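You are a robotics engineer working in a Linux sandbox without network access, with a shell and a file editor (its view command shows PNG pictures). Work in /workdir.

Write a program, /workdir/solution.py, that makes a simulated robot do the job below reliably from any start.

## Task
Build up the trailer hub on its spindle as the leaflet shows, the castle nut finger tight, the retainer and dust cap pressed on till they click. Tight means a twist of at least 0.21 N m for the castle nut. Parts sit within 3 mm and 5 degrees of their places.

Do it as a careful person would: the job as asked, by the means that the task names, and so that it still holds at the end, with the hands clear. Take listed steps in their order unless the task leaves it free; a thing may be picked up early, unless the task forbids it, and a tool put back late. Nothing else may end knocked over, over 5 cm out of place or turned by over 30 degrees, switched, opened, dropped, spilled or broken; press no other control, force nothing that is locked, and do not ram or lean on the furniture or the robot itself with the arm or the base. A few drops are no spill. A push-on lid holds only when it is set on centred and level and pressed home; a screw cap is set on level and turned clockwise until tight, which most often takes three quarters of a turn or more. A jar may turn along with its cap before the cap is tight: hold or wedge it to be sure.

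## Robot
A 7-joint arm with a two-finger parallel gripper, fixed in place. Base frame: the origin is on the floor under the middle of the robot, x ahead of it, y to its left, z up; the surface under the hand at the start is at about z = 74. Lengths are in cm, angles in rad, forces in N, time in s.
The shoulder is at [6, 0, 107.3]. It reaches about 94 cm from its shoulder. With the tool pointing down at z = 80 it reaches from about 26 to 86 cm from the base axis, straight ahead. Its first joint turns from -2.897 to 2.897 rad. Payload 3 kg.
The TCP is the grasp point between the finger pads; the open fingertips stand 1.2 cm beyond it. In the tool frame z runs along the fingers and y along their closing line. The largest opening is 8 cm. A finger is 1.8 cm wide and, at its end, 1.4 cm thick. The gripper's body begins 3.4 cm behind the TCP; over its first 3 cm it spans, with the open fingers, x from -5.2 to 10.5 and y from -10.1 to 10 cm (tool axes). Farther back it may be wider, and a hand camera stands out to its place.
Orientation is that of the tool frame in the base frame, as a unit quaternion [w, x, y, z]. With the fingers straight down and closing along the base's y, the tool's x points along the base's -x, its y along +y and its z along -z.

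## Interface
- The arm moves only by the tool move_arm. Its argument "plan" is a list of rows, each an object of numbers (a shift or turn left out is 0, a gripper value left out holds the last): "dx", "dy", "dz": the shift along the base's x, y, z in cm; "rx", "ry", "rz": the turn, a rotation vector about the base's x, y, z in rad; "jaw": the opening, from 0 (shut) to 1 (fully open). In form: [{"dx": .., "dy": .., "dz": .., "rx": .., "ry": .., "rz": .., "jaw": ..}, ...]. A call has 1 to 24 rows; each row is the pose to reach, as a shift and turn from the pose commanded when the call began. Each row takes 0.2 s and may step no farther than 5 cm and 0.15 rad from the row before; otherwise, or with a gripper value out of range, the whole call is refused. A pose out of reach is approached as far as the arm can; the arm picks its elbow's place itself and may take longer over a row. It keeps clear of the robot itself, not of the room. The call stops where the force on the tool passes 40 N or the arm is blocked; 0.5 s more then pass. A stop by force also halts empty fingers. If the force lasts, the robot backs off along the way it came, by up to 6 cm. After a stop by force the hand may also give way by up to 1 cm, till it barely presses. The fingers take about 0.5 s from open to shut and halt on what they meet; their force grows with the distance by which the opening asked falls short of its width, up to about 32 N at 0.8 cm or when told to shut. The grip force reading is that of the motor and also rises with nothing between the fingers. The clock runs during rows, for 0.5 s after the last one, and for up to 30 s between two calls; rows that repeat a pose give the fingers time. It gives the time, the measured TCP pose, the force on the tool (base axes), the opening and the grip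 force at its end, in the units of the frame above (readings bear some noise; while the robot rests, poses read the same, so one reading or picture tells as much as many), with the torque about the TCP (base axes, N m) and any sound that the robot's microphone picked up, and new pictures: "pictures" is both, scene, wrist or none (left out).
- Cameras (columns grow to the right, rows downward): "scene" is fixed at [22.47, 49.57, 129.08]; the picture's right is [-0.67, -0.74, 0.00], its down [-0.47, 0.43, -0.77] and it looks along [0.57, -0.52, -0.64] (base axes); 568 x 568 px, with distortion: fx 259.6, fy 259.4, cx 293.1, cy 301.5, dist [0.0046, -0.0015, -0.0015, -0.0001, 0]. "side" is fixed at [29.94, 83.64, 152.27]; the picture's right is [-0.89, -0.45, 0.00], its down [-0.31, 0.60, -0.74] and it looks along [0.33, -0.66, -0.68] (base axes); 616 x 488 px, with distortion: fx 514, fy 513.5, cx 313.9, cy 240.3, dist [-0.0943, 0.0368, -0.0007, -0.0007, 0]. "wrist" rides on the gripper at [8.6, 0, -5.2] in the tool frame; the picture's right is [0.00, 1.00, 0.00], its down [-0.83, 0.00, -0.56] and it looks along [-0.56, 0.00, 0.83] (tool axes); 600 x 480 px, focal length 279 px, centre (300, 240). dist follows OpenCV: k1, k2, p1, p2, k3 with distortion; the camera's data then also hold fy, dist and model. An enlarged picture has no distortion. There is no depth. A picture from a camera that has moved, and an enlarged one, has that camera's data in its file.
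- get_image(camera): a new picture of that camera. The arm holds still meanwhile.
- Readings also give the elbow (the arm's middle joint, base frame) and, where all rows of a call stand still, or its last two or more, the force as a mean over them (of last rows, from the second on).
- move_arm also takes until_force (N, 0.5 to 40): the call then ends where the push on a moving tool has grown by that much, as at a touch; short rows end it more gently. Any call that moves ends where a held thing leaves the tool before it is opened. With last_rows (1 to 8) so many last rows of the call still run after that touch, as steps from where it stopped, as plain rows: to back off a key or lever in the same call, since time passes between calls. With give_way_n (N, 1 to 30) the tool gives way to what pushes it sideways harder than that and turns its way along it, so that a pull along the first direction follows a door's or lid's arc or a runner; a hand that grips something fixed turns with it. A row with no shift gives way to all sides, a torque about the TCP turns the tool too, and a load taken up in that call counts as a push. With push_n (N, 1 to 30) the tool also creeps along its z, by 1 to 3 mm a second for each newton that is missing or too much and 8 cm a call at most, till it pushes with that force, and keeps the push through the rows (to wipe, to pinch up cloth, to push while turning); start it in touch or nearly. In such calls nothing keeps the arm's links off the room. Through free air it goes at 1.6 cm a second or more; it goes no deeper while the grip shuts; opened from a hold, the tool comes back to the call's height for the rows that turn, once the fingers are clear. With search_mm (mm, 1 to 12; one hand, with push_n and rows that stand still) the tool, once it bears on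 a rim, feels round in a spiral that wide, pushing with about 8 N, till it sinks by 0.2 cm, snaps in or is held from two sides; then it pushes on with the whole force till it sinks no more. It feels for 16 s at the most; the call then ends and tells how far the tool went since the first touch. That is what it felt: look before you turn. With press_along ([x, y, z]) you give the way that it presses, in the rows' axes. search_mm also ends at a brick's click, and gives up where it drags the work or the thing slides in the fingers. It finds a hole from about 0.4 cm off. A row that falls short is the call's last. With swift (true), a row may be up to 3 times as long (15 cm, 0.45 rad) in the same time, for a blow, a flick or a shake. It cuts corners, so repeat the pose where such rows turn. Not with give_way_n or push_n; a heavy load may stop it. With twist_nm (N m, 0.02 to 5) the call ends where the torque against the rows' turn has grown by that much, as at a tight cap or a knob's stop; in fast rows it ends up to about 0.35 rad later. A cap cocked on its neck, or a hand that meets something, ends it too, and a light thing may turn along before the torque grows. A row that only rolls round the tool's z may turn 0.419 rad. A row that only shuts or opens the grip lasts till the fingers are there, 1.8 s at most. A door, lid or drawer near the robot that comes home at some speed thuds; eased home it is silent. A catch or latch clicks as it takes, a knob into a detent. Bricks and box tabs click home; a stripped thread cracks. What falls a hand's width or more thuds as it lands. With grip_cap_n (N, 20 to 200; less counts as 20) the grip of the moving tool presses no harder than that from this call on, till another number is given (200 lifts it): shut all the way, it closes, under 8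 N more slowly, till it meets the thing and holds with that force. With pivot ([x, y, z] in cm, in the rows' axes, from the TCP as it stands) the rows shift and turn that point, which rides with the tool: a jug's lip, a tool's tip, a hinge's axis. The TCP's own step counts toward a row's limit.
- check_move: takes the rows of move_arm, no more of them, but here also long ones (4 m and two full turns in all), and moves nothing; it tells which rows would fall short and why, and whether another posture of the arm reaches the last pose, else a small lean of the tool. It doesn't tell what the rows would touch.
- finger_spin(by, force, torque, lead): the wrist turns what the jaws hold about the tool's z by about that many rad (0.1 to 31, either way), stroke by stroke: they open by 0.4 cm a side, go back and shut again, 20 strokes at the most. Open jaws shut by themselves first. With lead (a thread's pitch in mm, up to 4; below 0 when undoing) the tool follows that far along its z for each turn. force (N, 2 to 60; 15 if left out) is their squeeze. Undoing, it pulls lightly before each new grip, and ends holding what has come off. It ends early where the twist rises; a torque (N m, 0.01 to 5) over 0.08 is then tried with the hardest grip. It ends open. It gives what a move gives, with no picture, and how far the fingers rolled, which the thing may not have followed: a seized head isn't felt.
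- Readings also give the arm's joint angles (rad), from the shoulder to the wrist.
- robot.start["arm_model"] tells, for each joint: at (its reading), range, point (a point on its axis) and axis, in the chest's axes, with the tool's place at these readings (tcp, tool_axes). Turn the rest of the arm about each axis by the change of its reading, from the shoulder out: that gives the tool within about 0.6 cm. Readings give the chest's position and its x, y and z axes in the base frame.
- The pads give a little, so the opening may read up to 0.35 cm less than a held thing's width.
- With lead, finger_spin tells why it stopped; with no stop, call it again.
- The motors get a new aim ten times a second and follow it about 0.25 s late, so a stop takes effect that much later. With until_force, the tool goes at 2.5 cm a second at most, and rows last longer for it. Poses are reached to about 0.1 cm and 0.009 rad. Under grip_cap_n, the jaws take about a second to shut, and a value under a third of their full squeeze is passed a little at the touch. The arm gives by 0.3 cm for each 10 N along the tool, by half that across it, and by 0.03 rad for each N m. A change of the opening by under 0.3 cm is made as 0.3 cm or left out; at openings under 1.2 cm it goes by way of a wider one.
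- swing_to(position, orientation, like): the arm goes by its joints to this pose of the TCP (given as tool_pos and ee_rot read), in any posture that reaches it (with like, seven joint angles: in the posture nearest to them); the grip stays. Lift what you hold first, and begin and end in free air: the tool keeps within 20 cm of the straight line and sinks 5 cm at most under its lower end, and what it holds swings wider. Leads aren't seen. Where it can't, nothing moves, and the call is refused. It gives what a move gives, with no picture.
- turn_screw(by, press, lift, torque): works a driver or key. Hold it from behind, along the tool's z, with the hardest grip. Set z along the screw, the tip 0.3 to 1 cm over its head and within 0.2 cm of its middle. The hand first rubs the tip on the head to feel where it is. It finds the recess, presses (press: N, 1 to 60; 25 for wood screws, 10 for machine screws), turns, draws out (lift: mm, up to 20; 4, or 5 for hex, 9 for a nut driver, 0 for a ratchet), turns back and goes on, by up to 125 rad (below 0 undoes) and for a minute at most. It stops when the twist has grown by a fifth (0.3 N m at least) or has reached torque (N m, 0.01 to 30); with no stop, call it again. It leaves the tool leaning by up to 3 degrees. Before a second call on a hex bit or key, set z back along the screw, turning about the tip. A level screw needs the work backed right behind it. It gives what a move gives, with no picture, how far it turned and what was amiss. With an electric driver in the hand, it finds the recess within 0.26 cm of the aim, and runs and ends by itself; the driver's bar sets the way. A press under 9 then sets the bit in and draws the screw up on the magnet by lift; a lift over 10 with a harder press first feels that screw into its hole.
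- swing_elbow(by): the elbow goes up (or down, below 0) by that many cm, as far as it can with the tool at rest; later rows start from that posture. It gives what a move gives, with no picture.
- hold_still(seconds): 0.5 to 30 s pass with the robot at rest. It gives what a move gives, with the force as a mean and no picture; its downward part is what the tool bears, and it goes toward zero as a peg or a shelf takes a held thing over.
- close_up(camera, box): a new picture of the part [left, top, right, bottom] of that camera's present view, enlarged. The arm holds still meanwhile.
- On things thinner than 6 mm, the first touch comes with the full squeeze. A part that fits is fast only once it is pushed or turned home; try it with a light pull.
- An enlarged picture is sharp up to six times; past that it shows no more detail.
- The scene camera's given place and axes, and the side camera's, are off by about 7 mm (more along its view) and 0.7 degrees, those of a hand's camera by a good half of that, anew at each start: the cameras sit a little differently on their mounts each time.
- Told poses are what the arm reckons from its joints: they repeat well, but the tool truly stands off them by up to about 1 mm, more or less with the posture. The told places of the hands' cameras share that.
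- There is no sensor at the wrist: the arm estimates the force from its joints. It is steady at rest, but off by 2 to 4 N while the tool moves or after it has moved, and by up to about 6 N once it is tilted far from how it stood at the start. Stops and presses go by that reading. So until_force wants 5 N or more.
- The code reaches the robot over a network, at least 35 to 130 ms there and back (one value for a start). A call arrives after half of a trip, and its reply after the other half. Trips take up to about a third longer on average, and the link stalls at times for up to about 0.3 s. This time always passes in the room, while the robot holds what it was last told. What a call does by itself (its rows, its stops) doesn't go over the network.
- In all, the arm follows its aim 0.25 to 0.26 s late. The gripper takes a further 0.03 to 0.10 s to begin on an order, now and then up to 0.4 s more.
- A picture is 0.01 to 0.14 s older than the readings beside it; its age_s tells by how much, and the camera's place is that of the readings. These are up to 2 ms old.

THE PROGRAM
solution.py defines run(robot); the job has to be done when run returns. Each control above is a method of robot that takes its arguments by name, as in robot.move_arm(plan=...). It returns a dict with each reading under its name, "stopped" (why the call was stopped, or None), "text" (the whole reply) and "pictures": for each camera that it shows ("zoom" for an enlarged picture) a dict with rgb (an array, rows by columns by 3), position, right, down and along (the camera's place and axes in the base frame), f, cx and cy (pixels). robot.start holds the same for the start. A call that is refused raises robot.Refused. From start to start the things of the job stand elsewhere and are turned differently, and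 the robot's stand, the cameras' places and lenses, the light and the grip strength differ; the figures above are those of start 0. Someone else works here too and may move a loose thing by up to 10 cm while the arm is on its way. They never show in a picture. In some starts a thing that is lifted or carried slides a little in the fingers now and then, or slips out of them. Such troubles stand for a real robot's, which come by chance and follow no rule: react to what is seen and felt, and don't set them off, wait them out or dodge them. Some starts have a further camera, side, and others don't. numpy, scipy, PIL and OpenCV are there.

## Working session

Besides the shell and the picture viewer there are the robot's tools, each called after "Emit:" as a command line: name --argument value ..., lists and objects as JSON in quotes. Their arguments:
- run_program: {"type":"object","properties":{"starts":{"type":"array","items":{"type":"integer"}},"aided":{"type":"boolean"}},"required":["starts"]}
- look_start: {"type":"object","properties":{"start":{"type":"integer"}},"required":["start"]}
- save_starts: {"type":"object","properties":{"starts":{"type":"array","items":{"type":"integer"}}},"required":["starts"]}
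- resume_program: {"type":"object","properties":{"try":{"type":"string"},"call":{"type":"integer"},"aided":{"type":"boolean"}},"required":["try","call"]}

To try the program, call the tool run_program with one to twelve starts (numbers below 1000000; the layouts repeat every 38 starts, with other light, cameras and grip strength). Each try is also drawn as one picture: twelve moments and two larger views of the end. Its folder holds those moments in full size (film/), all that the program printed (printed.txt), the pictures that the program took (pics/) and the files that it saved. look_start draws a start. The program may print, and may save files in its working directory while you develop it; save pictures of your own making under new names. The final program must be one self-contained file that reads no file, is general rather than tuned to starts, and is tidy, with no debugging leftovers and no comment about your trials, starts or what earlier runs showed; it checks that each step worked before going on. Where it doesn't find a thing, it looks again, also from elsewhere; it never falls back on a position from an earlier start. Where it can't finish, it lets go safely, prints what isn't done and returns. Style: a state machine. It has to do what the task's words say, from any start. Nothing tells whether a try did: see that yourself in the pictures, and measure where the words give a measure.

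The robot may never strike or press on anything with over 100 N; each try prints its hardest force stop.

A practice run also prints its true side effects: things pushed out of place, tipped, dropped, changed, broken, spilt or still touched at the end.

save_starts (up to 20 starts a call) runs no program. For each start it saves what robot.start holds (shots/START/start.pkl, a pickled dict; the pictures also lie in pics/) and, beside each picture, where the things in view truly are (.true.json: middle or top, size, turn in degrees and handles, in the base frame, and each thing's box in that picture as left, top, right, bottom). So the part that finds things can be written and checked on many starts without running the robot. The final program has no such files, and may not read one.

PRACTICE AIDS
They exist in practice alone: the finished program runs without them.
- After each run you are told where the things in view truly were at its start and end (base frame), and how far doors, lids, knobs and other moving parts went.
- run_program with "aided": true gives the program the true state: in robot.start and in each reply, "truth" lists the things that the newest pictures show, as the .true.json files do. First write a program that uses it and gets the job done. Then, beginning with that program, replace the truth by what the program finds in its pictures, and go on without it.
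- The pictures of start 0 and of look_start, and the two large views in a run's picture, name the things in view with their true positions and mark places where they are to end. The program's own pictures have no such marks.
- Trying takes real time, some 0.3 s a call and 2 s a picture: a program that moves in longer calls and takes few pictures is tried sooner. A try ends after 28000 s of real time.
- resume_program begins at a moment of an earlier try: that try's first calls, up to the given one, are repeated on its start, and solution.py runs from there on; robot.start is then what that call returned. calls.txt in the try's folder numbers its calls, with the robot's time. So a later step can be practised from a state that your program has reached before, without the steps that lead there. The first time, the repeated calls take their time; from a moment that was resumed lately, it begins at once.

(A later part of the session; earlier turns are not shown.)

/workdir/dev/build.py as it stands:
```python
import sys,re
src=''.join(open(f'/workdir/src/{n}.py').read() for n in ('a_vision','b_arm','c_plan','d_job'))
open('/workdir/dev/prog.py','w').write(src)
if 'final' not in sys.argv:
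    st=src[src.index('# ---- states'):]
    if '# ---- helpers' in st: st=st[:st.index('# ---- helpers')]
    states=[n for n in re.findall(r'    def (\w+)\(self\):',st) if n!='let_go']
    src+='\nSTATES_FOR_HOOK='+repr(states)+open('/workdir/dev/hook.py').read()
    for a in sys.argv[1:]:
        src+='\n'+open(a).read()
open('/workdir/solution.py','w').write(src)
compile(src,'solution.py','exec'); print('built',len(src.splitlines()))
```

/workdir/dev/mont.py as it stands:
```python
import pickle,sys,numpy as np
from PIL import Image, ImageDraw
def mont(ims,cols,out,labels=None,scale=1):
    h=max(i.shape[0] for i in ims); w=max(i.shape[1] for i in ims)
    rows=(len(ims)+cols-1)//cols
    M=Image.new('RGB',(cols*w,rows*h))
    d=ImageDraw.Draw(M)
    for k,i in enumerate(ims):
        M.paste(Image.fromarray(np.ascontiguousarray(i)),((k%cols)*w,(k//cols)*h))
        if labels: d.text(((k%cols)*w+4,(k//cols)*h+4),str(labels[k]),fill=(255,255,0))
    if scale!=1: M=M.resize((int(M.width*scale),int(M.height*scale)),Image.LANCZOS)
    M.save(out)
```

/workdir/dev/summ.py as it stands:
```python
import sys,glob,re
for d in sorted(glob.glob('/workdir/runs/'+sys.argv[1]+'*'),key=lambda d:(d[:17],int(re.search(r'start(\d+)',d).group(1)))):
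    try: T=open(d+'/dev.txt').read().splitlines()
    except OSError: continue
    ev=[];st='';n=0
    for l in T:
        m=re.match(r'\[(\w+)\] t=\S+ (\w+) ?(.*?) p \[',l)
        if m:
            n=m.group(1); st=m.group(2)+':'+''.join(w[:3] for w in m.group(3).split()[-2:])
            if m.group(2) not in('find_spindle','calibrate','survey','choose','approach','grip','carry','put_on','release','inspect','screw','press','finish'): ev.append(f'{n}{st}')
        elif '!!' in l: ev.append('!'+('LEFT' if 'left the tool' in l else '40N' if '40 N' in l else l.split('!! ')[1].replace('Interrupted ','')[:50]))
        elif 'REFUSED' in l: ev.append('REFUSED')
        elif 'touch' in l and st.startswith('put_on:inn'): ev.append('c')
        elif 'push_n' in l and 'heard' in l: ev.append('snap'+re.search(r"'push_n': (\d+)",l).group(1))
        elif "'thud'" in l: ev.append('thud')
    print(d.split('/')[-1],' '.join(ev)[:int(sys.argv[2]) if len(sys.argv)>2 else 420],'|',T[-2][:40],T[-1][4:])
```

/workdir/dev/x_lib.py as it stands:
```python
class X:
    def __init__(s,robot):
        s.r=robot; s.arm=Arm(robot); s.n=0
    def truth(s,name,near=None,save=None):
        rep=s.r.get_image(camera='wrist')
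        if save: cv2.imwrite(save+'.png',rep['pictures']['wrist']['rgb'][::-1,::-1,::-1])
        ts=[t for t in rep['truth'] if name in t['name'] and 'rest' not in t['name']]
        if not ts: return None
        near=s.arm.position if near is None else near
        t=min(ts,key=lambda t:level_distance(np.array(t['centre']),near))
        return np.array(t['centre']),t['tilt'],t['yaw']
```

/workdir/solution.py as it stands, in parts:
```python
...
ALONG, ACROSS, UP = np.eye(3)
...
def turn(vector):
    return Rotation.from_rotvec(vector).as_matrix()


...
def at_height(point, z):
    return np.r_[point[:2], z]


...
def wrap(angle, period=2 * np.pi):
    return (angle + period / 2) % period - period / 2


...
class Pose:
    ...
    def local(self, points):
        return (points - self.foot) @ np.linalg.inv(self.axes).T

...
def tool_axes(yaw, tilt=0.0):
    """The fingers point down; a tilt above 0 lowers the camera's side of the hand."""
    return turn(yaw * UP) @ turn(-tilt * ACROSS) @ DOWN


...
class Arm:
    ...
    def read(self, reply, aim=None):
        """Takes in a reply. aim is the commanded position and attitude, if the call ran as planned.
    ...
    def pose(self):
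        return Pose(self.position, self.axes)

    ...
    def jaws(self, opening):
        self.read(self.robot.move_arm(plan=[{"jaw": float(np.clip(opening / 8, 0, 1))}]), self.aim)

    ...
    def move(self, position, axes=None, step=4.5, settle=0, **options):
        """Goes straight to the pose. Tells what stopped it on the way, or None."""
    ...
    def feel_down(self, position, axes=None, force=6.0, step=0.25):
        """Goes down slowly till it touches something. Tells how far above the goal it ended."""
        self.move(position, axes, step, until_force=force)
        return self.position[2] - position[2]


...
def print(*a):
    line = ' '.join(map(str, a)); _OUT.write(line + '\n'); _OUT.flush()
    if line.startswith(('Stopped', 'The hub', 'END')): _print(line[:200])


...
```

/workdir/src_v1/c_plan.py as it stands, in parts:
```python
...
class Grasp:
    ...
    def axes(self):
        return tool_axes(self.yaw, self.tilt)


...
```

Emit:
run_program --starts '[54,55,56,57,41,76]' --aided true

```text
start 54: the program ran to its end; ended at 869 s after 225 calls; force stops 0; side effects: none; picture: runs/061_start54/film.png
truly, at the start (base frame, cm): grease seal middle [80.3, 28.8, 74.4], turned 106.0 degrees; taper bearing middle [61.0, 36.8, 74.7], turned -61.0 degrees; wheel hub middle [78.2, 41.8, 78.0], turned -101.0 degrees; taper bearing middle [52.4, 8.8, 74.8], turned 100.0 degrees; spindle washer middle [55.2, -3.4, 75.7], turned 71.0 degrees; castle nut middle [55.5, 25.6, 74.9], turned -36.0 degrees; nut retainer middle [79.6, 18.4, 74.5], turned -98.0 degrees; dust cap middle [73.1, -1.4, 75.6], turned 127.0 degrees; washer rest middle [55.2, -3.4, 74.8], turned -19.0 degrees
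truly, at the end (base frame, cm): grease seal middle [68.0, 20.1, 78.2], turned -97.0 degrees; taper bearing middle [58.5, 43.7, 76.1], turned 158.0 degrees; wheel hub middle [56.0, 50.0, 78.0], turned -45.0 degrees; taper bearing middle [52.4, 8.8, 74.8], turned 100.0 degrees; spindle washer middle [55.2, -3.4, 75.7], turned 71.0 degrees; castle nut middle [55.5, 25.6, 74.9], turned -36.0 degrees; nut retainer middle [79.6, 18.4, 74.5], turned -98.0 degrees; dust cap middle [73.1, -1.4, 75.6], turned 127.0 degrees
Stopped: the inner bearing wasn't found. Not fitted: inner bearing, wheel hub, outer bearing, spindle washer, castle nut, nut retainer, dust cap.
END t 869.2 calls 225 pictures 120 cpu 650

start 55: the program ran to its end; ended at 2536 s after 549 calls; force stops 1, the hardest at 40 N; side effects: none; picture: runs/061_start55/film.png
truly, at the start (base frame, cm): grease seal middle [44.2, 42.8, 74.4], turned 52.0 degrees; taper bearing middle [74.1, 55.8, 74.7], turned 160.0 degrees; wheel hub middle [72.3, 36.4, 78.0], turned -109.0 degrees; taper bearing middle [49.6, 17.8, 74.8], turned 110.0 degrees; spindle washer middle [67.9, 5.0, 75.7], turned 106.0 degrees; castle nut middle [49.6, 31.8, 74.9], turned -158.0 degrees; nut retainer middle [47.6, 3.2, 74.5], turned -28.0 degrees; dust cap middle [67.9, 21.6, 75.6], turned -107.0 degrees; washer rest middle [67.9, 5.0, 74.8], turned 16.0 degrees
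truly, at the end (base frame, cm): grease seal middle [62.9, 35.2, 78.8], turned 37.0 degrees; taper bearing middle [49.7, 33.3, 75.9], turned 13.0 degrees; wheel hub middle [47.1, 53.4, 78.0], turned 147.0 degrees; taper bearing middle [49.6, 17.8, 74.8], turned 110.0 degrees; spindle washer middle [67.9, 5.0, 75.7], turned 106.0 degrees; castle nut middle [49.5, 31.4, 74.9], turned -160.0 degrees; nut retainer middle [47.6, 3.2, 74.5], turned -28.0 degrees; dust cap middle [67.9, 21.6, 75.6], turned -107.0 degrees
Stopped: the inner bearing wasn't found. Not fitted: inner bearing, wheel hub, outer bearing, spindle washer, castle nut, nut retainer, dust cap.
END t 2535.6 calls 549 pictures 359 cpu 2045

start 56: the program ran to its end; ended at 861 s after 458 calls; force stops 0; side effects: none; picture: runs/061_start56/film.png
truly, at the start (base frame, cm): grease seal middle [54.3, -1.5, 74.4], turned -167.0 degrees; taper bearing middle [59.0, 29.6, 74.7], turned 52.0 degrees; wheel hub middle [76.6, 20.9, 78.0], turned -166.0 degrees; taper bearing middle [42.2, -15.9, 74.8], turned 53.0 degrees; spindle washer middle [44.8, -31.7, 75.7], turned 76.0 degrees; castle nut middle [67.3, 1.2, 74.9], turned 101.0 degrees; nut retainer middle [77.1, -16.4, 74.5], turned 8.0 degrees; dust cap middle [64.7, -36.4, 75.6], turned -134.0 degrees
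truly, at the end (base frame, cm): grease seal middle [63.0, -10.0, 78.3], turned 110.0 degrees; taper bearing middle [63.0, -10.0, 79.5], turned 23.0 degrees; wheel hub middle [63.0, -10.0, 82.4], turned 170.0 degrees; taper bearing middle [63.0, -9.9, 85.0], turned 67.0 degrees; spindle washer middle [63.1, -10.0, 85.9], turned 9.0 degrees; castle nut middle [63.0, -10.0, 86.9], turned -110.0 degrees; nut retainer middle [63.0, -10.0, 88.0], turned 47.0 degrees; dust cap middle [63.0, -10.0, 87.4], turned -111.0 degrees; leaflet middle [93.8, -18.4, 87.3], turned -91.0 degrees
The hub is built up.
END t 860.9 calls 457 pictures 120 cpu 121

start 57: the program ran to its end; ended at 1405 s after 628 calls; force stops 0; side effects: none; picture: runs/061_start57/film.png
truly, at the start (base frame, cm): grease seal middle [68.0, 38.6, 74.4], turned 10.0 degrees; taper bearing middle [59.1, 20.1, 74.7], turned 85.0 degrees; wheel hub middle [72.4, 18.3, 78.0], turned -57.0 degrees; taper bearing middle [67.1, -14.6, 74.8], turned 104.0 degrees; spindle washer middle [58.3, -24.3, 75.7], turned 94.0 degrees; castle nut middle [55.7, 7.7, 74.9], turned -90.0 degrees; nut retainer middle [68.3, -38.4, 74.5], turned -141.0 degrees; dust cap middle [75.7, 0.5, 75.6], turned 152.0 degrees
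truly, at the end (base frame, cm): grease seal middle [63.0, 0.0, 78.2], turned -42.0 degrees; taper bearing middle [63.0, 0.0, 79.5], turned -45.0 degrees; wheel hub middle [63.0, 0.0, 82.4], turned -90.0 degrees; taper bearing middle [63.0, 0.0, 85.0], turned 13.0 degrees; spindle washer middle [63.0, 0.0, 85.9], turned 159.0 degrees; castle nut middle [63.0, 0.0, 86.9], turned 17.0 degrees; nut retainer middle [63.0, 0.0, 88.0], turned -119.0 degrees; dust cap middle [63.0, 0.0, 87.4], turned 79.0 degrees; leaflet middle [94.3, 1.6, 87.3], turned -89.0 degrees; washer rest middle [58.2, -24.5, 74.8], turned 3.0 degrees
The hub is built up.
END t 1404.6 calls 627 pictures 213 cpu 469

start 41: the program ran to its end; ended at 1274 s after 736 calls; force stops 0; side effects: none; picture: runs/061_start41/film.png
truly, at the start (base frame, cm): grease seal middle [26.3, 52.5, 74.4], turned 145.0 degrees; taper bearing middle [45.5, 38.4, 74.7], turned -41.0 degrees; wheel hub middle [42.9, 67.7, 78.0], turned 139.0 degrees; taper bearing middle [61.6, 29.0, 74.8], turned 113.0 degrees; spindle washer middle [78.9, 23.4, 75.7], turned 103.0 degrees; castle nut middle [80.2, 47.1, 74.9], turned -51.0 degrees; nut retainer middle [53.2, 33.1, 74.5], turned -17.0 degrees; dust cap middle [70.0, 35.1, 75.6], turned -154.0 degrees
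truly, at the end (base frame, cm): grease seal middle [58.7, 44.5, 78.3], turned 150.0 degrees; taper bearing middle [58.7, 44.5, 79.5], turned -45.0 degrees; wheel hub middle [36.0, 39.2, 78.0], turned 144.0 degrees; taper bearing middle [61.6, 29.0, 74.8], turned 113.0 degrees; spindle washer middle [78.9, 23.4, 75.7], turned 103.0 degrees; castle nut middle [66.9, 14.2, 74.9], turned -76.0 degrees; nut retainer middle [53.2, 33.1, 74.5], turned -17.0 degrees; dust cap middle [59.2, 44.1, 85.7], turned -97.0 degrees
Stopped: the wheel hub couldn't be fitted. Not fitted: wheel hub, outer bearing, spindle washer, castle nut, nut retainer, dust cap.
END t 1273.6 calls 736 pictures 302 cpu 580

start 76: the program ran to its end; ended at 736 s after 420 calls; force stops 0; side effects: hub outer was dropped, not set down; hub body was dropped, not set down; hub inner was dropped, not set down; picture: runs/061_start76/film.png
truly, at the start (base frame, cm): grease seal middle [65.9, 40.1, 74.4], turned -76.0 degrees; taper bearing middle [54.8, 38.3, 74.7], turned -135.0 degrees; wheel hub middle [78.3, 21.4, 78.0], turned 174.0 degrees; taper bearing middle [53.0, 20.4, 74.8], turned 64.0 degrees; spindle washer middle [68.8, 8.3, 75.7], turned 73.0 degrees; castle nut middle [72.1, 47.2, 74.9], turned 79.0 degrees; nut retainer middle [51.6, 10.5, 74.5], turned 12.0 degrees; dust cap middle [79.3, 34.3, 75.6], turned 13.0 degrees
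truly, at the end (base frame, cm): grease seal middle [68.0, 25.0, 78.2], turned -104.0 degrees; taper bearing middle [68.0, 25.0, 79.5], turned 158.0 degrees; wheel hub middle [68.0, 25.0, 82.4], turned 20.0 degrees; taper bearing middle [68.0, 25.0, 85.0], turned 60.0 degrees; spindle washer middle [68.0, 25.0, 85.9], turned 63.0 degrees; castle nut middle [68.0, 25.0, 86.9], turned 51.0 degrees; nut retainer middle [68.0, 25.0, 88.0], turned 20.0 degrees; dust cap middle [68.0, 25.0, 87.4], turned 177.0 degrees; washer rest middle [68.8, 8.3, 74.8], turned -16.0 degrees; leaflet middle [100.6, 30.0, 87.3], turned -90.0 degrees
The hub is built up.
END t 735.9 calls 420 pictures 104 cpu 58
```

```bash
cd /workdir; sed -i "s/\[:50\]/[:28]/" dev/summ.py; python dev/summ.py 061 800
```

```text
061_start41 thud !LEFT 39recover:gresea c 102set_down:duscap 146hunt:duscap 188set_down:casnut 245hunt:duscap !GiveUp the wheel hub couldn' 727set_down:whehub | Stopped: the wheel hub couldn't be fitte t 1273.6 calls 736 pictures 302 cpu 580
061_start54 thud !DROP7 40recover:gresea thud !LEFT 56recover:gresea 71set_down:whehub thud !DROP5 122recover:innbea 149hunt:innbea !GiveUp the inner bearing was | Stopped: the inner bearing wasn't found. t 869.2 calls 225 pictures 120 cpu 650
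061_start55 !the fingers missed the part 65recover:innbea 86set_down:whehub 108set_down:innbea thud !DROP10 133recover:innbea 153hunt:innbea 234hunt:innbea 364hunt:innbea 473hunt:innbea !GiveUp the inner bearing was | Stopped: the inner bearing wasn't found. t 2535.6 calls 549 pictures 359 cpu 2045
061_start56 thud !DROP0 48recover:gresea !the part isn't there 92recover:innbea thud !DROP20 110recover:innbea 148set_down:casnut 170set_down:nutret thud !DROP21 240recover:spiwas !stopped in row 12: the force 250recover:spiwas !the fingers met something 263recover:spiwas !stopped in row 12: the force 273recover:spiwas REFUSED thud !DROP6 318recover:casnut 333set_down:casnut thud !DROP8 382recover:nutret 397set_down:nutret snap20 snap20 | The hub is built up. t 860.9 calls 457 pictures 120 cpu 121
061_start57 !DROP14 40recover:gresea 56hunt:gresea 107hunt:gresea !the pose is out of reach 142recover:gresea 165set_down:whehub thud !DROP1 213recover:innbea 239set_down:innbea !the part isn't there 256recover:innbea 294set_down:casnut REFUSED thud !DROP18 367recover:spiwas !stopped in row 11: the force 377recover:spiwas !stopped in row 11: the force 387recover:spiwas thud !DROP6 427recover:casnut 442set_down:casnut thud !DROP20 491recover:nutret snap30 !DROP3 536recover:duscap 565set_down:duscap 591set_down:duscap snap20 | The hub is built up. t 1404.6 calls 627 pictures 213 cpu 469
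061_start76 thud !DROP11 64recover:innbea thud !LEFT 81recover:innbea 121set_down:spiwas thud !DROP6 147recover:whehub thud !DROP8 192recover:outbea 207set_down:outbea thud !DROP14 254recover:spiwas 291set_down:casnut snap30 364set_down:duscap thud !DROP17 390recover:duscap snap30 | The hub is built up. t 735.9 calls 420 pictures 104 cpu 58
```

```bash
cd /workdir && grep -v "choose" runs/061_start41/dev.txt | awk '/^\[9[0-9]\]/{f=1} f' | awk '/hunt/{h=1} /approach|survey|inspect/{h=0} !(h&&/fit\[|fallen\[/&&!/m 0\.[6-9]/)' | head -75 | cut -c1-150
```

```text
[90] t=122.5 survey inner bearing p [58.82 44.52 94.08] op 6.66
[92] t=125.2 approach dust cap p [ 41.86  27.55 109.96] op 6.66
    fit[33] CAP [70.06 35.05 73.99] tilt 0.0 m 0.98 err [ 0.06 -0.05 -0.01] true tilt 0
    grasp roll -0.00 tilt -0.00 shift [0.  0.  0.8] cost 0.1 direct True
[96] t=130.9 grip dust cap p [69.96 35.04 83.47] op 6.66
    fit[34] CAP [70.09 35.06 73.95] tilt 0.0 m 0.99 err [ 0.09 -0.04 -0.05] true tilt 0
[102] t=139.6 set_down dust cap p [70.08 35.04 78.31] op 4.62 held [0.01 0.   2.42] [-0. -0. -1.]
      106 move_arm {'until_force': 6.0} p [63.57, 14.06, 76.37] F [0.5, 0.7, 0.7] op 4.62 {"row 15: touch; the commanded pose now lies on the row's li
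[109] t=151.0 survey dust cap p [63.6  14.07 79.33] op 7.03
    fit[36] CAP [44.63 76.65 74.01] tilt 0.0 m 0.18 err [  2.03  49.85 -33.69] true tilt 1
    fit[37] CAP [61.4  71.29 74.01] tilt 0.0 m 0.11 err [ 18.8   44.49 -33.69] true tilt 1
    fit[38] CAP [44.64 76.65 74.01] tilt 0.0 m 0.18 err [  2.04  49.85 -33.69] true tilt 1
    fallen[38] CAP [43.88 74.65 74.61] tilt 18.2 m 0.47 err [  1.45  48.32 -33.17] true tilt 1
    fit[39] CAP [61.53 71.53 74.  ] tilt 0.0 m 0.11 err [ 18.93  44.73 -33.7 ] true tilt 1
    fallen[39] CAP [62.09 70.42 77.69] tilt 159.0 m 0.20 err [ 19.    43.32 -33.11] true tilt 1
    fit[41] CAP [62.62 73.04 74.  ] tilt 0.0 m 0.09 err [  4.52  30.64 -33.7 ] true tilt 1
    fit[42] CAP [88.37 47.67 73.99] tilt 0.0 m 0.06 err [ 30.27   5.27 -33.71] true tilt 1
    fit[43] CAP [62.63 73.05 74.  ] tilt 0.0 m 0.09 err [  4.53  30.65 -33.7 ] true tilt 1
    fallen[43] CAP [60.6  74.12 76.78] tilt 100.8 m 0.18 err [  3.92  31.06 -32.82] true tilt 1
    fit[44] CAP [88.61 47.65 73.99] tilt 0.0 m 0.06 err [ 30.51   5.25 -33.71] true tilt 1
    fallen[44] CAP [89.33 46.85 76.72] tilt 98.9 m 0.25 err [ 30.48   5.84 -32.83] true tilt 1
    fit[46] CAP [0. 0. 0.] tilt 0.0 m 0.00 err [ -35.5  -50.8 -107.7] true tilt 1
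    fit[47] CAP [68.6 45.1 74. ] tilt 0.0 m 0.06 err [ 33.1  -5.7 -33.7] true tilt 1
    fallen[47] CAP [66.71 45.65 76.53] tilt 93.3 m 0.28 err [ 31.09  -6.75 -32.86] true tilt 1
    fit[49] CAP [59.31 54.56 74.01] tilt 0.0 m 0.07 err [ -7.39  34.86 -33.69] true tilt 1
    fit[50] CAP [62.95 71.7  74.02] tilt 0.0 m 0.09 err [ -3.75  52.   -33.68] true tilt 1
    fit[51] CAP [113.76  28.99  74.  ] tilt 0.0 m 0.06 err [ 47.06   9.29 -33.7 ] true tilt 1
    fit[52] CAP [59.31 54.59 73.99] tilt 0.0 m 0.07 err [ -7.39  34.89 -33.71] true tilt 1
    fallen[52] CAP [59.82 52.47 76.54] tilt 93.2 m 0.26 err [ -8.48  32.63 -32.85] true tilt 1
    fit[53] CAP [62.96 71.83 74.  ] tilt 0.0 m 0.08 err [ -3.74  52.13 -33.7 ] true tilt 1
    fallen[53] CAP [64.93 69.33 76.73] tilt 98.5 m 0.18 err [ -3.15  48.86 -32.81] true tilt 1
    fit[54] CAP [113.75  29.    74.01] tilt 0.0 m 0.06 err [ 47.05   9.3  -33.69] true tilt 1
    fallen[54] CAP [114.45  30.2   76.61] tilt 94.8 m 0.30 err [ 48.     8.93 -32.82] true tilt 1
    fit[56] CAP [68.25 40.67 74.  ] tilt 0.0 m 0.07 err [ 46.85   9.67 -33.7 ] true tilt 1
    fit[57] CAP [27.9  81.65 74.01] tilt 0.0 m 0.08 err [  6.5   50.65 -33.69] true tilt 1
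    fit[58] CAP [67.97 40.37 73.98] tilt 0.0 m 0.09 err [ 46.57   9.37 -33.72] true tilt 1
    fallen[58] CAP [69.14 41.53 76.62] tilt 95.1 m 0.31 err [ 47.99   8.95 -32.82] true tilt 1
    fit[59] CAP [27.9  81.67 74.  ] tilt 0.0 m 0.06 err [  6.5   50.67 -33.7 ] true tilt 1
    fallen[59] CAP [28.97 81.99 76.56] tilt 92.6 m 0.25 err [  5.99  51.23 -32.81] true tilt 1
    fit[61] CAP [95.16 13.31 73.98] tilt 0.0 m 0.06 err [ 48.36   7.71 -33.72] true tilt 1
    fit[62] CAP [53.28 56.13 74.01] tilt 0.0 m 0.08 err [  6.48  50.53 -33.69] true tilt 1
    fit[63] CAP [95.28 13.35 73.99] tilt 0.0 m 0.06 err [ 48.48   7.75 -33.71] true tilt 1
    fallen[63] CAP [94.6  16.11 76.62] tilt 94.9 m 0.31 err [ 48.05   8.93 -32.82] true tilt 1
    fit[64] CAP [53.28 56.1  74.  ] tilt 0.0 m 0.09 err [  6.48  50.5  -33.7 ] true tilt 1
    fallen[64] CAP [54.33 56.43 76.58] tilt 92.6 m 0.26 err [  5.95  51.08 -32.79] true tilt 1
[146] t=205.8 hunt dust cap p [ 46.     6.35 109.98] op 7.03
    fallen[76] CAP [57.03 43.43 76.86] tilt 100.0 m 0.68 err [ -3.57  -1.29 -21.82] true tilt 0
    fallen[77] CAP [56.87 43.47 76.59] tilt 96.5 m 0.69 err [ -3.76  -1.26 -21.99] true tilt 0
    fallen[78] CAP [57.85 42.49 76.6 ] tilt 96.4 m 0.62 err [-2.88 -2.14 -9.78] true tilt 54
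[178] t=231.2 approach castle nut p [58.82 44.51 99.11] op 7.03
    fit[93] NUT [80.3  47.11 73.96] tilt 0.0 m 0.90 err [ 0.1   0.01 -0.05] true tilt 0
    grasp roll 0.38 tilt 0.58 shift [-0.47 -0.65  0.91] cost 16.6 direct False
[182] t=399.0 grip castle nut p [79.83 46.43 82.74] op 4.92
    fit[94] NUT [80.29 47.09 73.99] tilt 0.0 m 0.92 err [ 0.09 -0.01 -0.02] true tilt 0
[188] t=407.4 set_down castle nut p [79.82 46.49 77.92] op 2.77 held [0.56 0.   2.12] [-0.56 -0.   -0.83]
      192 move_arm {'until_force': 6.0} p [65.97, 13.91, 76.03] F [1.1, -0.3, 1.0] op 2.77 {"row 15: touch; the commanded pose now lies on the row's l
[195] t=421.2 survey castle nut p [64.59 13.52 78.74] op 5.14
    fit[96] NUT [66.86 14.19 73.97] tilt 0.0 m 0.96 err [-0.04 -0.01 -0.04] true tilt 0
    fit[97] CAP [44.85 76.51 74.  ] tilt 0.0 m 0.11 err [-14.65  33.01 -10.6 ] true tilt 53
    fit[98] CAP [67.71 52.21 74.  ] tilt 0.0 m 0.25 err [  8.21   8.71 -10.6 ] true tilt 53
[202] t=426.9 approach dust cap p [ 41.77  27.67 109.97] op 5.14
    fit[99] CAP [57.51 43.19 74.03] tilt 0.0 m 0.13 err [ -1.99  -0.31 -10.57] true tilt 53
    fallen[99] CAP [57.2  43.   74.28] tilt 23.6 m 0.40 err [ -1.84  -0.05 -10.45] true tilt 53
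    grasp roll -0.18 tilt 0.58 shift [0. 0. 0.] cost 17.7 direct False
[206] t=434.9 survey dust cap p [55.78 42.31 83.41] op 6.66
    fit[101] CAP [67.64 52.23 74.  ] tilt 0.0 m 0.21 err [  8.14   8.73 -10.6 ] true tilt 53
    fit[102] CAP [44.51 76.72 73.99] tilt 0.0 m 0.27 err [-14.99  33.22 -10.61] true tilt 53
    fit[103] CAP [61.35 71.31 73.99] tilt 0.0 m 0.10 err [  1.85  27.81 -10.61] true tilt 53
    fit[104] CAP [67.86 52.48 74.01] tilt 0.0 m 0.16 err [  8.36   8.98 -10.59] true tilt 53
    fallen[104] CAP [66.61 52.25 74.68] tilt 20.9 m 0.22 err [  7.16   9.32 -10.02] true tilt 53
    fit[105] CAP [44.62 76.71 73.98] tilt 0.0 m 0.24 err [-14.88  33.21 -10.62] true tilt 53
    fallen[105] CAP [43.84 74.89 74.47] tilt 18.4 m 0.54 err [-15.52  31.88 -10.21] true tilt 53
    fit[106] CAP [61.36 71.31 74.  ] tilt 0.0 m 0.09 err [  1.86  27.81 -10.6 ] true tilt 53
    fallen[106] CAP [58.54 72.28 76.66] tilt 94.2 m 0.21 err [ 0.4  27.95 -9.66] true tilt 53
    fit[108] CAP [62.7  73.11 73.99] tilt 0.0 m 0.12 err [  3.2   29.61 -10.61] true tilt 53
```

```bash
cd /workdir && cat dev/show.py | head -30; python dev/show.py "061_start41:[35,40,65,66]" raw; sed -n 104,110p runs/061_start41/calls.txt
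```

```text
import sys,glob,cv2; sys.path.insert(0,'/workdir/dev')
from mont import *
def load(run):
    d=sorted(glob.glob('/workdir/runs/*'))[-1] if run=='-' else glob.glob('/workdir/runs/'+run+'*')[0]
    L=pickle.load(open(d+'/log.pkl','rb'))
    for i,l in enumerate(L): l['i']=i; l['run']=d.split('/')[-1]
    return L
def rgb(l): return cv2.imdecode(l['pic']['rgb'],1)
def draw(l,over=True):
    im=rgb(l)
    if over and l['fits']:
        f=max(l['fits'],key=lambda f:f['match'])
        for p in f['px']: cv2.circle(im,(int(p[0]*8),int(p[1]*8)),8,(255,0,255),-1,cv2.LINE_AA,3)
    return im[::-1,::-1]
def label(l): return f"{l['run']} {l['i']} {l['state']} "+' '.join(f"{f['match']:.2f}" for f in l['fits'])
if __name__=='__main__':
    S=[]
    for a in sys.argv[1:]:
        if ':' not in a: continue
        run,sel=a.split(':',1); L=load(run)
        S+=[L[i] for i in eval(sel)] if sel[0] in '[r' and not sel[:3]=='rec' else [l for l in L if sel in (l['state'] or '')]
    cols=4 if len(S)>6 else 3
    mont([draw(l,'raw' not in sys.argv) for l in S],min(cols,len(S)),'/tmp/m1.png',[label(l) for l in S],scale=0.7 if len(S)>6 else 1)
104 142.8 s move_arm
105 144.3 s move_arm
106 147.8 s move_arm
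107 148.9 s move_arm
108 149.9 s move_arm
109 151.0 s move_arm
110 152.6 s move_arm
```

View /tmp/m1.png

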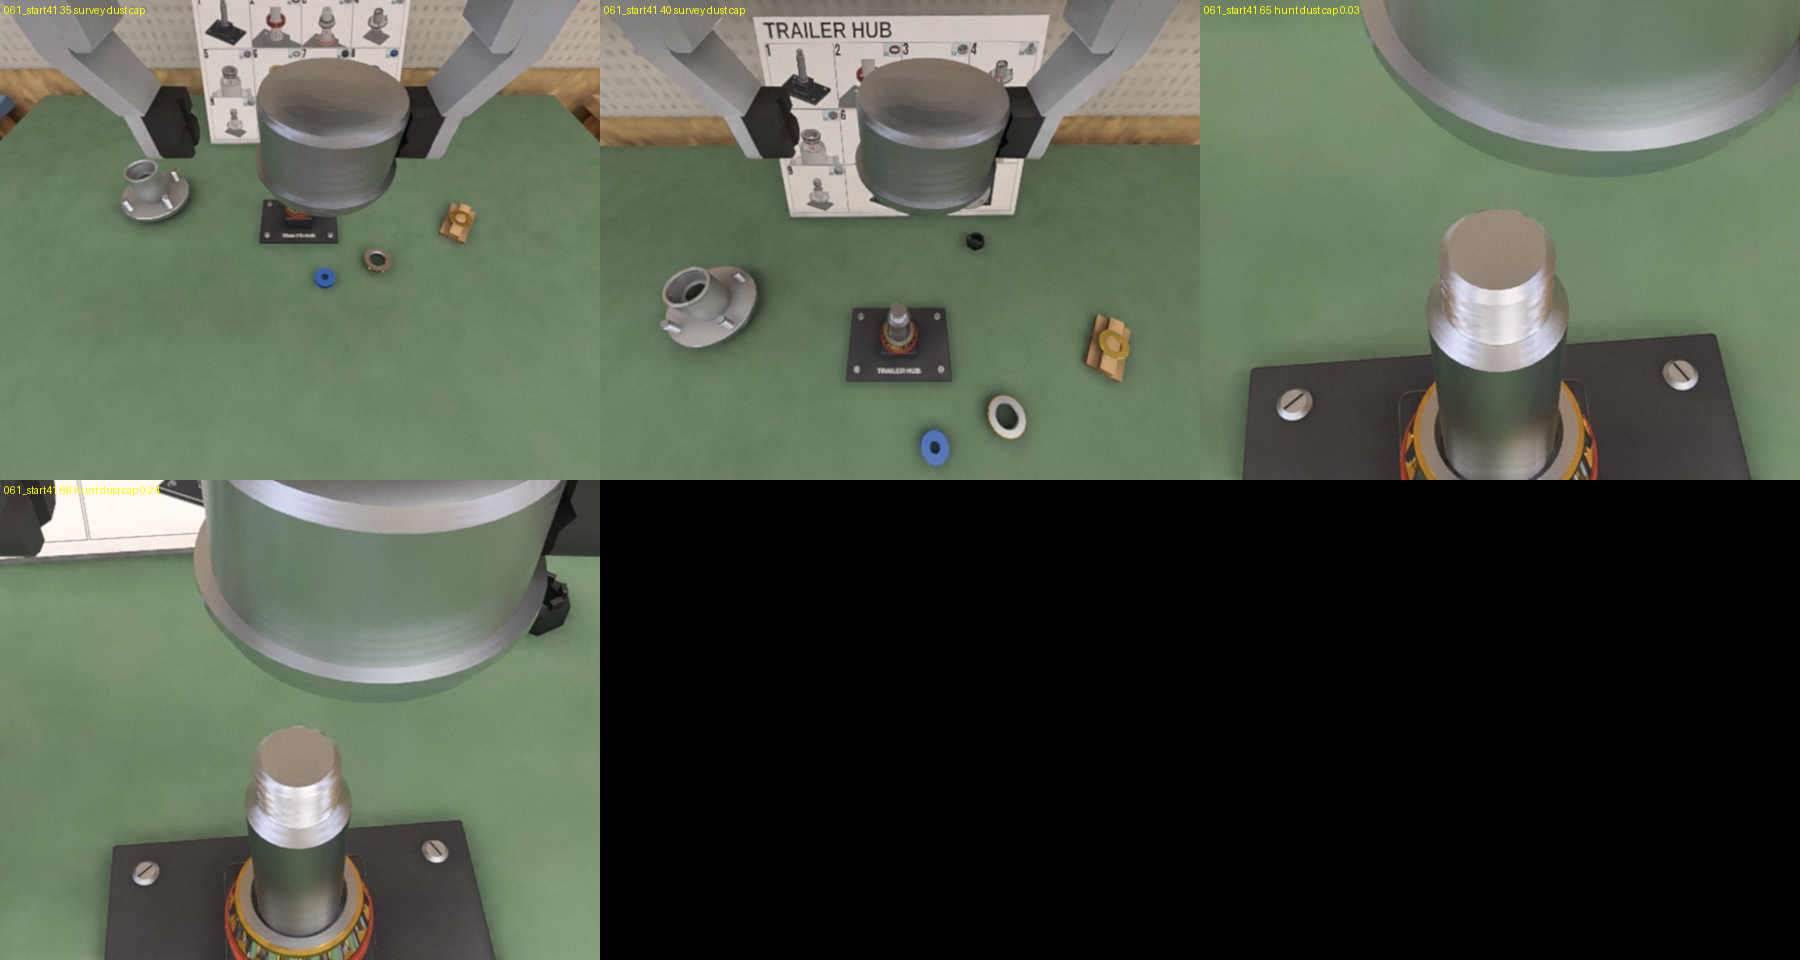

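```bash
cd /workdir && sed -n 97,103p runs/061_start41/calls.txt; cat > dev/x_c2.py <<'EOF'

def run(robot):
    x=X(robot); a=x.arm
    def say(tag,r=None): 
        t=x.truth('cap'); print(tag,a.position,'op',a.opening,'cap-tcp',a.pose.local(t[0]).round(2),t[1],t[2], r or '')
    say('start')
    for tag,op in (('w-.2',4.5),('shut',0),('w-.2',4.5),('w-.35',4.35),('w-.5',4.2),('shut',0),('shut',0)):
        a.jaws(op); f=robot.hold_still(seconds=3); g=(a.opening,f['gripper_force'])
        a.jaws(6.7); say(tag,g)
EOF
python dev/build.py final && cat dev/x_lib.py dev/x_c2.py >> solution.py
```

```text
97 134.1 s move_arm
98 134.1 s close_up
99 135.0 s move_arm
100 136.9 s move_arm
101 138.4 s move_arm
102 139.6 s move_arm
103 141.2 s move_arm
built 1448
```

Emit:
resume_program --try "061_start41" --call 100 --aided true

```text
start 41: the program ran to its end; ended at 178 s after 29 calls; force stops 0; side effects: hub cap is still touched; picture: runs/062_start41/film.png
truly, at the start (base frame, cm): grease seal middle [26.3, 52.5, 74.4], turned 145.0 degrees; taper bearing middle [45.5, 38.4, 74.7], turned -41.0 degrees; wheel hub middle [42.9, 67.7, 78.0], turned 139.0 degrees; taper bearing middle [61.6, 29.0, 74.8], turned 113.0 degrees; spindle washer middle [78.9, 23.4, 75.7], turned 103.0 degrees; castle nut middle [80.2, 47.1, 74.9], turned -51.0 degrees; nut retainer middle [53.2, 33.1, 74.5], turned -17.0 degrees; dust cap middle [70.0, 35.1, 75.6], turned -154.0 degrees
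truly, at the end (base frame, cm): grease seal middle [58.7, 44.5, 78.3], turned 150.0 degrees; taper bearing middle [58.7, 44.5, 79.5], turned -45.0 degrees; wheel hub middle [42.9, 67.7, 78.0], turned 139.0 degrees; taper bearing middle [61.6, 29.0, 74.8], turned 113.0 degrees; spindle washer middle [78.9, 23.4, 75.7], turned 103.0 degrees; castle nut middle [80.2, 47.1, 74.9], turned -51.0 degrees; nut retainer middle [53.2, 33.1, 74.5], turned -17.0 degrees; dust cap middle [70.5, 34.2, 75.7], turned -154.0 degrees; washer rest middle [78.9, 23.4, 74.8], turned 13.0 degrees; leaflet middle [82.2, 67.3, 87.3], turned -44.0 degrees
start [70.06 35.06 76.38] op 6.66 cap-tcp [0.03 0.06 0.78] 0 -154.0 
w-.2 [70.06 35.06 76.38] op 6.73 cap-tcp [ 0.03 -0.97  0.68] 1 -154.0 (4.66, 18.0)
shut [70.05 35.07 76.38] op 6.7 cap-tcp [-0.02 -0.89  0.68] 1 -154.0 (4.66, 36.3)
w-.2 [70.04 35.07 76.38] op 6.66 cap-tcp [-0.03 -0.9   0.68] 1 -154.0 (4.66, 17.7)
w-.35 [70.08 35.03 76.38] op 6.66 cap-tcp [ 0.03 -0.93  0.68] 1 -154.0 (4.66, 17.9)
w-.5 [70.08 35.03 76.38] op 6.66 cap-tcp [ 0.03 -0.93  0.68] 1 -154.0 (4.66, 21.2)
shut [70.07 35.03 76.38] op 6.66 cap-tcp [ 0.02 -0.93  0.68] 1 -154.0 (4.66, 35.4)
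shut [70.06 35.04 76.37] op 6.66 cap-tcp [ 0.02 -0.95  0.67] 1 -154.0 (4.66, 36.3)
```

```bash
cd /workdir && cat > dev/x_c2.py <<'EOF'

def run(robot):
    x=X(robot); a=x.arm
    c,_,cy=x.truth('cap'); y0=np.radians(cy+180)
    def off():
        t=x.truth('cap'); return a.pose.local(t[0]),t
    for dz,dx in ((0,0),(0.6,0),(-0.2,0),(0,0.3)):
        out=[]
        for d in (-3,0,3,6,9,12,15,19,23,27,31,36,45):
            _,t=off(); yaw=np.radians(t[2]+180+d)
            ax=tool_axes(yaw); p=at_height(t[0],76.4+dz)+dx*ax[:,0]
            a.jaws(7.5); a.move(p,ax,settle=1); a.jaws(0); a.jaws(6.7)
            o,t2=off(); rel=np.degrees(wrap(a.aim[5]-np.radians(t2[2]+180)))
            out.append(f'{rel:.0f}'+('C' if abs(o[1])>0.5 else ''))
            if abs(o[1])>0.5:
                a.move(a.position-0.4*UP,step=0.2); o,t2=off(); out[-1]+='' if abs(o[1])>0.5 else 'x'
                a.move(a.position+0.4*UP); a.jaws(5.2); a.jaws(7.5); o,t2=off(); out[-1]+=f'({o[1]:.1f})'
        print(dz,dx,' '.join(out))
EOF
python dev/build.py final && cat dev/x_lib.py dev/x_c2.py >> solution.py
```

```text
built 1448
```

Emit:
resume_program --try "061_start41" --call 100 --aided true

```text
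start 41: the program ran to its end; ended at 514 s after 553 calls; force stops 48, the hardest at 63 N; side effects: none; picture: runs/063_start41/film.png
truly, at the start (base frame, cm): grease seal middle [26.3, 52.5, 74.4], turned 145.0 degrees; taper bearing middle [45.5, 38.4, 74.7], turned -41.0 degrees; wheel hub middle [42.9, 67.7, 78.0], turned 139.0 degrees; taper bearing middle [61.6, 29.0, 74.8], turned 113.0 degrees; spindle washer middle [78.9, 23.4, 75.7], turned 103.0 degrees; castle nut middle [80.2, 47.1, 74.9], turned -51.0 degrees; nut retainer middle [53.2, 33.1, 74.5], turned -17.0 degrees; dust cap middle [70.0, 35.1, 75.6], turned -154.0 degrees
truly, at the end (base frame, cm): grease seal middle [58.7, 44.5, 78.3], turned 150.0 degrees; taper bearing middle [58.6, 44.5, 79.5], turned -45.0 degrees; wheel hub middle [42.9, 67.7, 78.0], turned 139.0 degrees; taper bearing middle [61.6, 29.0, 74.8], turned 113.0 degrees; spindle washer middle [78.9, 23.4, 75.7], turned 103.0 degrees; castle nut middle [80.2, 47.1, 74.9], turned -51.0 degrees; nut retainer middle [53.2, 33.1, 74.5], turned -17.0 degrees; dust cap middle [65.0, 36.6, 75.6], turned -109.0 degrees; washer rest middle [78.9, 23.4, 74.8], turned 13.0 degrees; leaflet middle [82.2, 67.3, 87.3], turned -44.0 degrees
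0 0 -3C(1.5) -4C(1.5) -3C(1.5) -4C(1.3) -3 1 3 38 18 19 21 -27 -24
0.6 0 -23 -23 -22 -21C(0.5) -21C(0.6) -20C(0.6) -18C(0.7) -17C(0.8) -16C(0.8) -15C(1.0) -14C(1.1) -12C(1.1) -11C(1.3)
-0.2 0 -12C(1.2) -13C(1.2) -13C(1.1) -13C(1.1) -13C(1.1) -12C(1.0) -12C(0.9) -12C(1.0) -11C(1.0) -10C(1.1) -9C(1.3) -8C(1.3) -6C(1.4)
0 0.3 -7C(1.4) -7C(1.3) -9C(1.2) -9C(1.1) -9C(1.1) -9C(1.1) -9C(1.0) -9C(1.0) -8C(1.0) -8C(1.1) -7C(1.2) -6C(1.2) -4C(1.2)
```

```bash
cd /workdir && cat > dev/x_c2.py <<'EOF'

def run(robot):
    x=X(robot); a=x.arm
    c,_,cy=x.truth('cap'); y0=a.aim[5]; p0=a.aim[:3].copy()
    def off():
        t=x.truth('cap'); return a.pose.local(t[0]),t
    for dx in (0.5,-0.5,0.0):
        out=[]
        for d in [0,0.5,-0.5,1,-1]+list(np.arange(2,20,1.0)):
            ax=tool_axes(y0+np.radians(d)); p=p0+dx*ax[:,0]
            a.move(p,ax,settle=1); a.jaws(0); g=a.opening; a.jaws(6.7)
            o,t2=off(); rel=np.degrees(wrap(a.aim[5]-np.radians(t2[2]+180)))
            out.append(f'{rel:.1f}'+('C' if abs(o[1])>0.4 else ''))
            if abs(o[1])>0.4: print(dx,' '.join(out),o); return
        print(dx,' '.join(out),o,g)
EOF
python dev/build.py final && cat dev/x_lib.py dev/x_c2.py >> solution.py
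```

```text
built 1448
```

Emit:
resume_program --try "061_start41" --call 100 --aided true

```text
start 41: the program ran to its end; ended at 140 s after 5 calls; force stops 0; side effects: hub cap is still touched; picture: runs/064_start41/film.png
truly, at the start (base frame, cm): grease seal middle [26.3, 52.5, 74.4], turned 145.0 degrees; taper bearing middle [45.5, 38.4, 74.7], turned -41.0 degrees; wheel hub middle [42.9, 67.7, 78.0], turned 139.0 degrees; taper bearing middle [61.6, 29.0, 74.8], turned 113.0 degrees; spindle washer middle [78.9, 23.4, 75.7], turned 103.0 degrees; castle nut middle [80.2, 47.1, 74.9], turned -51.0 degrees; nut retainer middle [53.2, 33.1, 74.5], turned -17.0 degrees; dust cap middle [70.0, 35.1, 75.6], turned -154.0 degrees
truly, at the end (base frame, cm): grease seal middle [58.7, 44.5, 78.3], turned 150.0 degrees; taper bearing middle [58.7, 44.5, 79.5], turned -45.0 degrees; wheel hub middle [42.9, 67.7, 78.0], turned 139.0 degrees; taper bearing middle [61.6, 29.0, 74.8], turned 113.0 degrees; spindle washer middle [78.9, 23.4, 75.7], turned 103.0 degrees; castle nut middle [80.2, 47.1, 74.9], turned -51.0 degrees; nut retainer middle [53.2, 33.1, 74.5], turned -17.0 degrees; dust cap middle [70.6, 34.3, 75.7], turned -154.0 degrees; washer rest middle [78.9, 23.4, 74.8], turned 13.0 degrees; leaflet middle [82.2, 67.3, 87.3], turned -44.0 degrees
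0.5 2.8C [-0.56173052 -0.95708359  0.66689566]
```

```bash
cd /workdir && cat > dev/x_c2.py <<'EOF'

def run(robot):
    x=X(robot); a=x.arm
    y0=a.aim[5]; p0=a.aim[:3].copy(); ax0=tool_axes(y0)
    def off():
        t=x.truth('cap'); return a.pose.local(t[0]),t
    def say(tag):
        o,t=off(); r=robot.hold_still(seconds=0.5); print(tag,o.round(2),'tilt',t[1],'rel',round(np.degrees(wrap(a.aim[5]-np.radians(t[2]+180))),1),'z',a.position[2],'F',r['force']); return o
    def stuck():
        a.move(a.position+1.0*UP,step=0.5); o=say('  lifted'); a.feel_down(at_height(a.position,p0[2]-0.2)); return o[2]<1.2
    a.jaws(0); a.jaws(6.7); s=np.sign(say('cling')[1])
    P=dict(push_n=15,press_along=[0,0,-1])
    def press(): a.move(a.position,settle=4,**P)
    def roll():
        press(); a.move(a.position,turn(0.4*UP)@a.axes,**P); say('roll'); a.move(a.position,tool_axes(y0),**P)
    def drag():
        press(); a.move(a.position+s*0.8*a.axes[:,1],step=0.1,**P); say('drag')
    def tilt():
        press(); a.move(a.position,turn(0.25*a.axes[:,1])@a.axes,settle=2,**P); say('tilt'); a.move(a.position,tool_axes(y0),**P)
    def pry():
        press(); a.move(a.position,turn(-s*0.15*a.axes[:,0])@a.axes,settle=2,**P); say('pry'); a.move(a.position,tool_axes(y0),**P)
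    for m in (roll,drag,tilt,pry):
        m()
        if not stuck(): print('freed by',m.__name__); break
    a.move(a.position+5*UP)
EOF
python dev/build.py final && cat dev/x_lib.py dev/x_c2.py >> solution.py
```

```text
built 1448
```

Emit:
resume_program --try "061_start41" --call 100 --aided true

```text
start 41: the program ran to its end; ended at 173 s after 40 calls; force stops 2, the hardest at 40 N; side effects: none; picture: runs/065_start41/film.png
truly, at the start (base frame, cm): grease seal middle [26.3, 52.5, 74.4], turned 145.0 degrees; taper bearing middle [45.5, 38.4, 74.7], turned -41.0 degrees; wheel hub middle [42.9, 67.7, 78.0], turned 139.0 degrees; taper bearing middle [61.6, 29.0, 74.8], turned 113.0 degrees; spindle washer middle [78.9, 23.4, 75.7], turned 103.0 degrees; castle nut middle [80.2, 47.1, 74.9], turned -51.0 degrees; nut retainer middle [53.2, 33.1, 74.5], turned -17.0 degrees; dust cap middle [70.0, 35.1, 75.6], turned -154.0 degrees
truly, at the end (base frame, cm): grease seal middle [58.7, 44.5, 78.3], turned 150.0 degrees; taper bearing middle [58.7, 44.5, 79.5], turned -45.0 degrees; wheel hub middle [42.9, 67.7, 78.0], turned 139.0 degrees; taper bearing middle [61.6, 29.0, 74.8], turned 113.0 degrees; spindle washer middle [78.9, 23.4, 75.7], turned 103.0 degrees; castle nut middle [80.2, 47.1, 74.9], turned -51.0 degrees; nut retainer middle [53.2, 33.1, 74.5], turned -17.0 degrees; dust cap middle [70.2, 33.5, 75.6], turned -175.0 degrees; washer rest middle [78.9, 23.4, 74.8], turned 13.0 degrees; leaflet middle [82.2, 67.3, 87.3], turned -44.0 degrees
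cling [ 0.03 -0.97  0.68] tilt 1 rel 2.8 z 76.38 F [0.1, -0.6, 0.9]
roll [-0.03 -0.79  0.36] tilt 8 rel 3.4 z 76.24 F [-2.4, -4.6, 13.8]
  lifted [-0.01 -0.86  0.56] tilt 4 rel 2.8 z 76.36 F [1.0, 1.9, 2.2]
drag [-0.03 -0.65 -0.77] tilt 33 rel 2.6 z 75.83 F [-0.2, -0.8, 2.0]
  lifted [ 1.07 -0.34  1.17] tilt 0 rel 23.6 z 76.77 F [-0.2, 0.0, -0.2]
tilt [ 1.29 -0.36  0.11] tilt 0 rel 23.7 z 75.4 F [-0.8, -0.6, 10.4]
  lifted [ 0.96 -0.33 -0.16] tilt 0 rel 23.7 z 75.43 F [0.6, 0.1, -0.1]
pry [ 1.09 -0.49  0.28] tilt 0 rel 24.5 z 75.81 F [-7.4, -2.3, 17.3]
  lifted [ 1.04 -0.41  0.3 ] tilt 0 rel 23.1 z 75.88 F [0.2, -0.1, -0.1]
```

```bash
cd /workdir && cat > dev/x_c2.py <<'EOF'

def run(robot):
    x=X(robot); a=x.arm
    def off():
        t=x.truth('cap'); return a.pose.local(t[0]),t
    def free(s):
        for k in range(6):
            t=off()[1]
            a.move(at_height(a.position,a.position[2]-0.5-0.2*k)+s*0.3*a.axes[:,1],step=0.15,until_force=12); a.jaws(8)
            a.move(a.position,turn(0.3*(-1)**k*UP)@a.axes,until_force=15)
            a.move(at_height(a.position,81),step=1); t=off()[1]
            if t[0][2]<77: return t[1]<5
            a.feel_down(at_height(a.position,75.5))
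        return False
    def slow():
        a.read(robot.move_arm(plan=[{'jaw':w/8} for w in (5.4,5.4,5.05,5.05,4.7,4.7,4.35,4.35)]),a.aim); a.jaws(0)
    V=dict(slow=(0,0,slow),top=(1.4,0,None),tilt=(0,0.15,None),low=(-1.0,0,None),plain=(0,0,None))
    for name in ORDER:
        dz,tilt,close=V[name]; out=[]
        for d in (2.8,-3,2,-2,1,-1,0,4,-4,2.8):
            t=off()[1]; ax=tool_axes(np.radians(t[2]+180+d),tilt); p=at_height(t[0],76.4+dz)
            a.jaws(6.7); a.move(at_height(p,a.position[2]),ax); a.move(p,ax,settle=1)
            close() if close else a.jaws(0)
            a.jaws(6.7); o,t2=off()
            out.append(f'{d}'+('C' if abs(o[1])>0.4 else ''))
            if abs(o[1])>0.4 and not free(np.sign(o[1])): print(name,*out,'stuck'); return
        print(name,*out)
ORDER=['top','tilt','slow','low','plain']
EOF
python dev/build.py final && cat dev/x_lib.py dev/x_c2.py >> solution.py
```

```text
built 1448
```

Emit:
resume_program --try "061_start41" --call 100 --aided true

```text
start 41: the program ran to its end; ended at 460 s after 395 calls; force stops 1, the hardest at 40 N; side effects: hub cap is still touched; picture: runs/066_start41/film.png
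truly, at the start (base frame, cm): grease seal middle [26.3, 52.5, 74.4], turned 145.0 degrees; taper bearing middle [45.5, 38.4, 74.7], turned -41.0 degrees; wheel hub middle [42.9, 67.7, 78.0], turned 139.0 degrees; taper bearing middle [61.6, 29.0, 74.8], turned 113.0 degrees; spindle washer middle [78.9, 23.4, 75.7], turned 103.0 degrees; castle nut middle [80.2, 47.1, 74.9], turned -51.0 degrees; nut retainer middle [53.2, 33.1, 74.5], turned -17.0 degrees; dust cap middle [70.0, 35.1, 75.6], turned -154.0 degrees
truly, at the end (base frame, cm): grease seal middle [58.7, 44.5, 78.3], turned 150.0 degrees; taper bearing middle [58.7, 44.5, 79.5], turned -45.0 degrees; wheel hub middle [42.9, 67.7, 78.0], turned 139.0 degrees; taper bearing middle [61.6, 29.0, 74.8], turned 113.0 degrees; spindle washer middle [78.9, 23.4, 75.7], turned 103.0 degrees; castle nut middle [80.2, 47.1, 74.9], turned -51.0 degrees; nut retainer middle [53.2, 33.1, 74.5], turned -17.0 degrees; dust cap middle [68.9, 36.0, 75.7], turned -154.0 degrees; washer rest middle [78.9, 23.4, 74.8], turned 13.0 degrees; leaflet middle [82.2, 67.3, 87.3], turned -44.0 degrees
top 2.8 -3 2 -2 1 -1 0 4 -4 2.8
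tilt 2.8 -3 2 -2 1 -1 0 4 -4 2.8
slow 2.8 -3 2 -2 1 -1 0 4 -4 2.8
low 2.8 -3 2 -2 1 -1 0 4 -4 2.8
plain 2.8 -3 2 -2 1 -1 0 4 -4C stuck
```

```bash
cd /workdir && cat > dev/x_c2.py <<'EOF'

def run(robot):
    x=X(robot); a=x.arm; g=np.random.default_rng(SEED)
    def off():
        t=x.truth('cap'); return a.pose.local(t[0]),t
    def slow():
        a.read(robot.move_arm(plan=[{'jaw':w/8} for w in (5.4,5.4,5.05,5.05,4.7,4.7,4.35,4.35)]),a.aim); a.jaws(0)
    V=dict(slow=(0,0,slow),top=(1.3,0,None),tilt=(0,0.15,None),low=(-0.8,0,None),plain=(0,0,None))
    for name in ORDER:
        dz,tilt,close=V[name]
        for series in range(20):
            o,t=off()
            if series and abs(o[1])>0.5: print(name,'cling within',5*series,o,np.degrees(wrap(a.aim[5]-np.radians(t[2]+180)))); return
            for k in range(5):
                ax=tool_axes(np.radians(t[2]+180+g.uniform(-6,6)),tilt); p=at_height(t[0]+g.uniform(-.08,.08,3),76.4+dz+g.uniform(-.05,.05))
                a.move(p,ax,settle=1)
                close() if close else a.jaws(0)
                a.jaws(6.7)
        print(name,'none in 100',off()[0])
SEED=1
ORDER=['top','slow','tilt','low','plain']
EOF
python dev/build.py final && cat dev/x_lib.py dev/x_c2.py >> solution.py
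```

```text
built 1448
```

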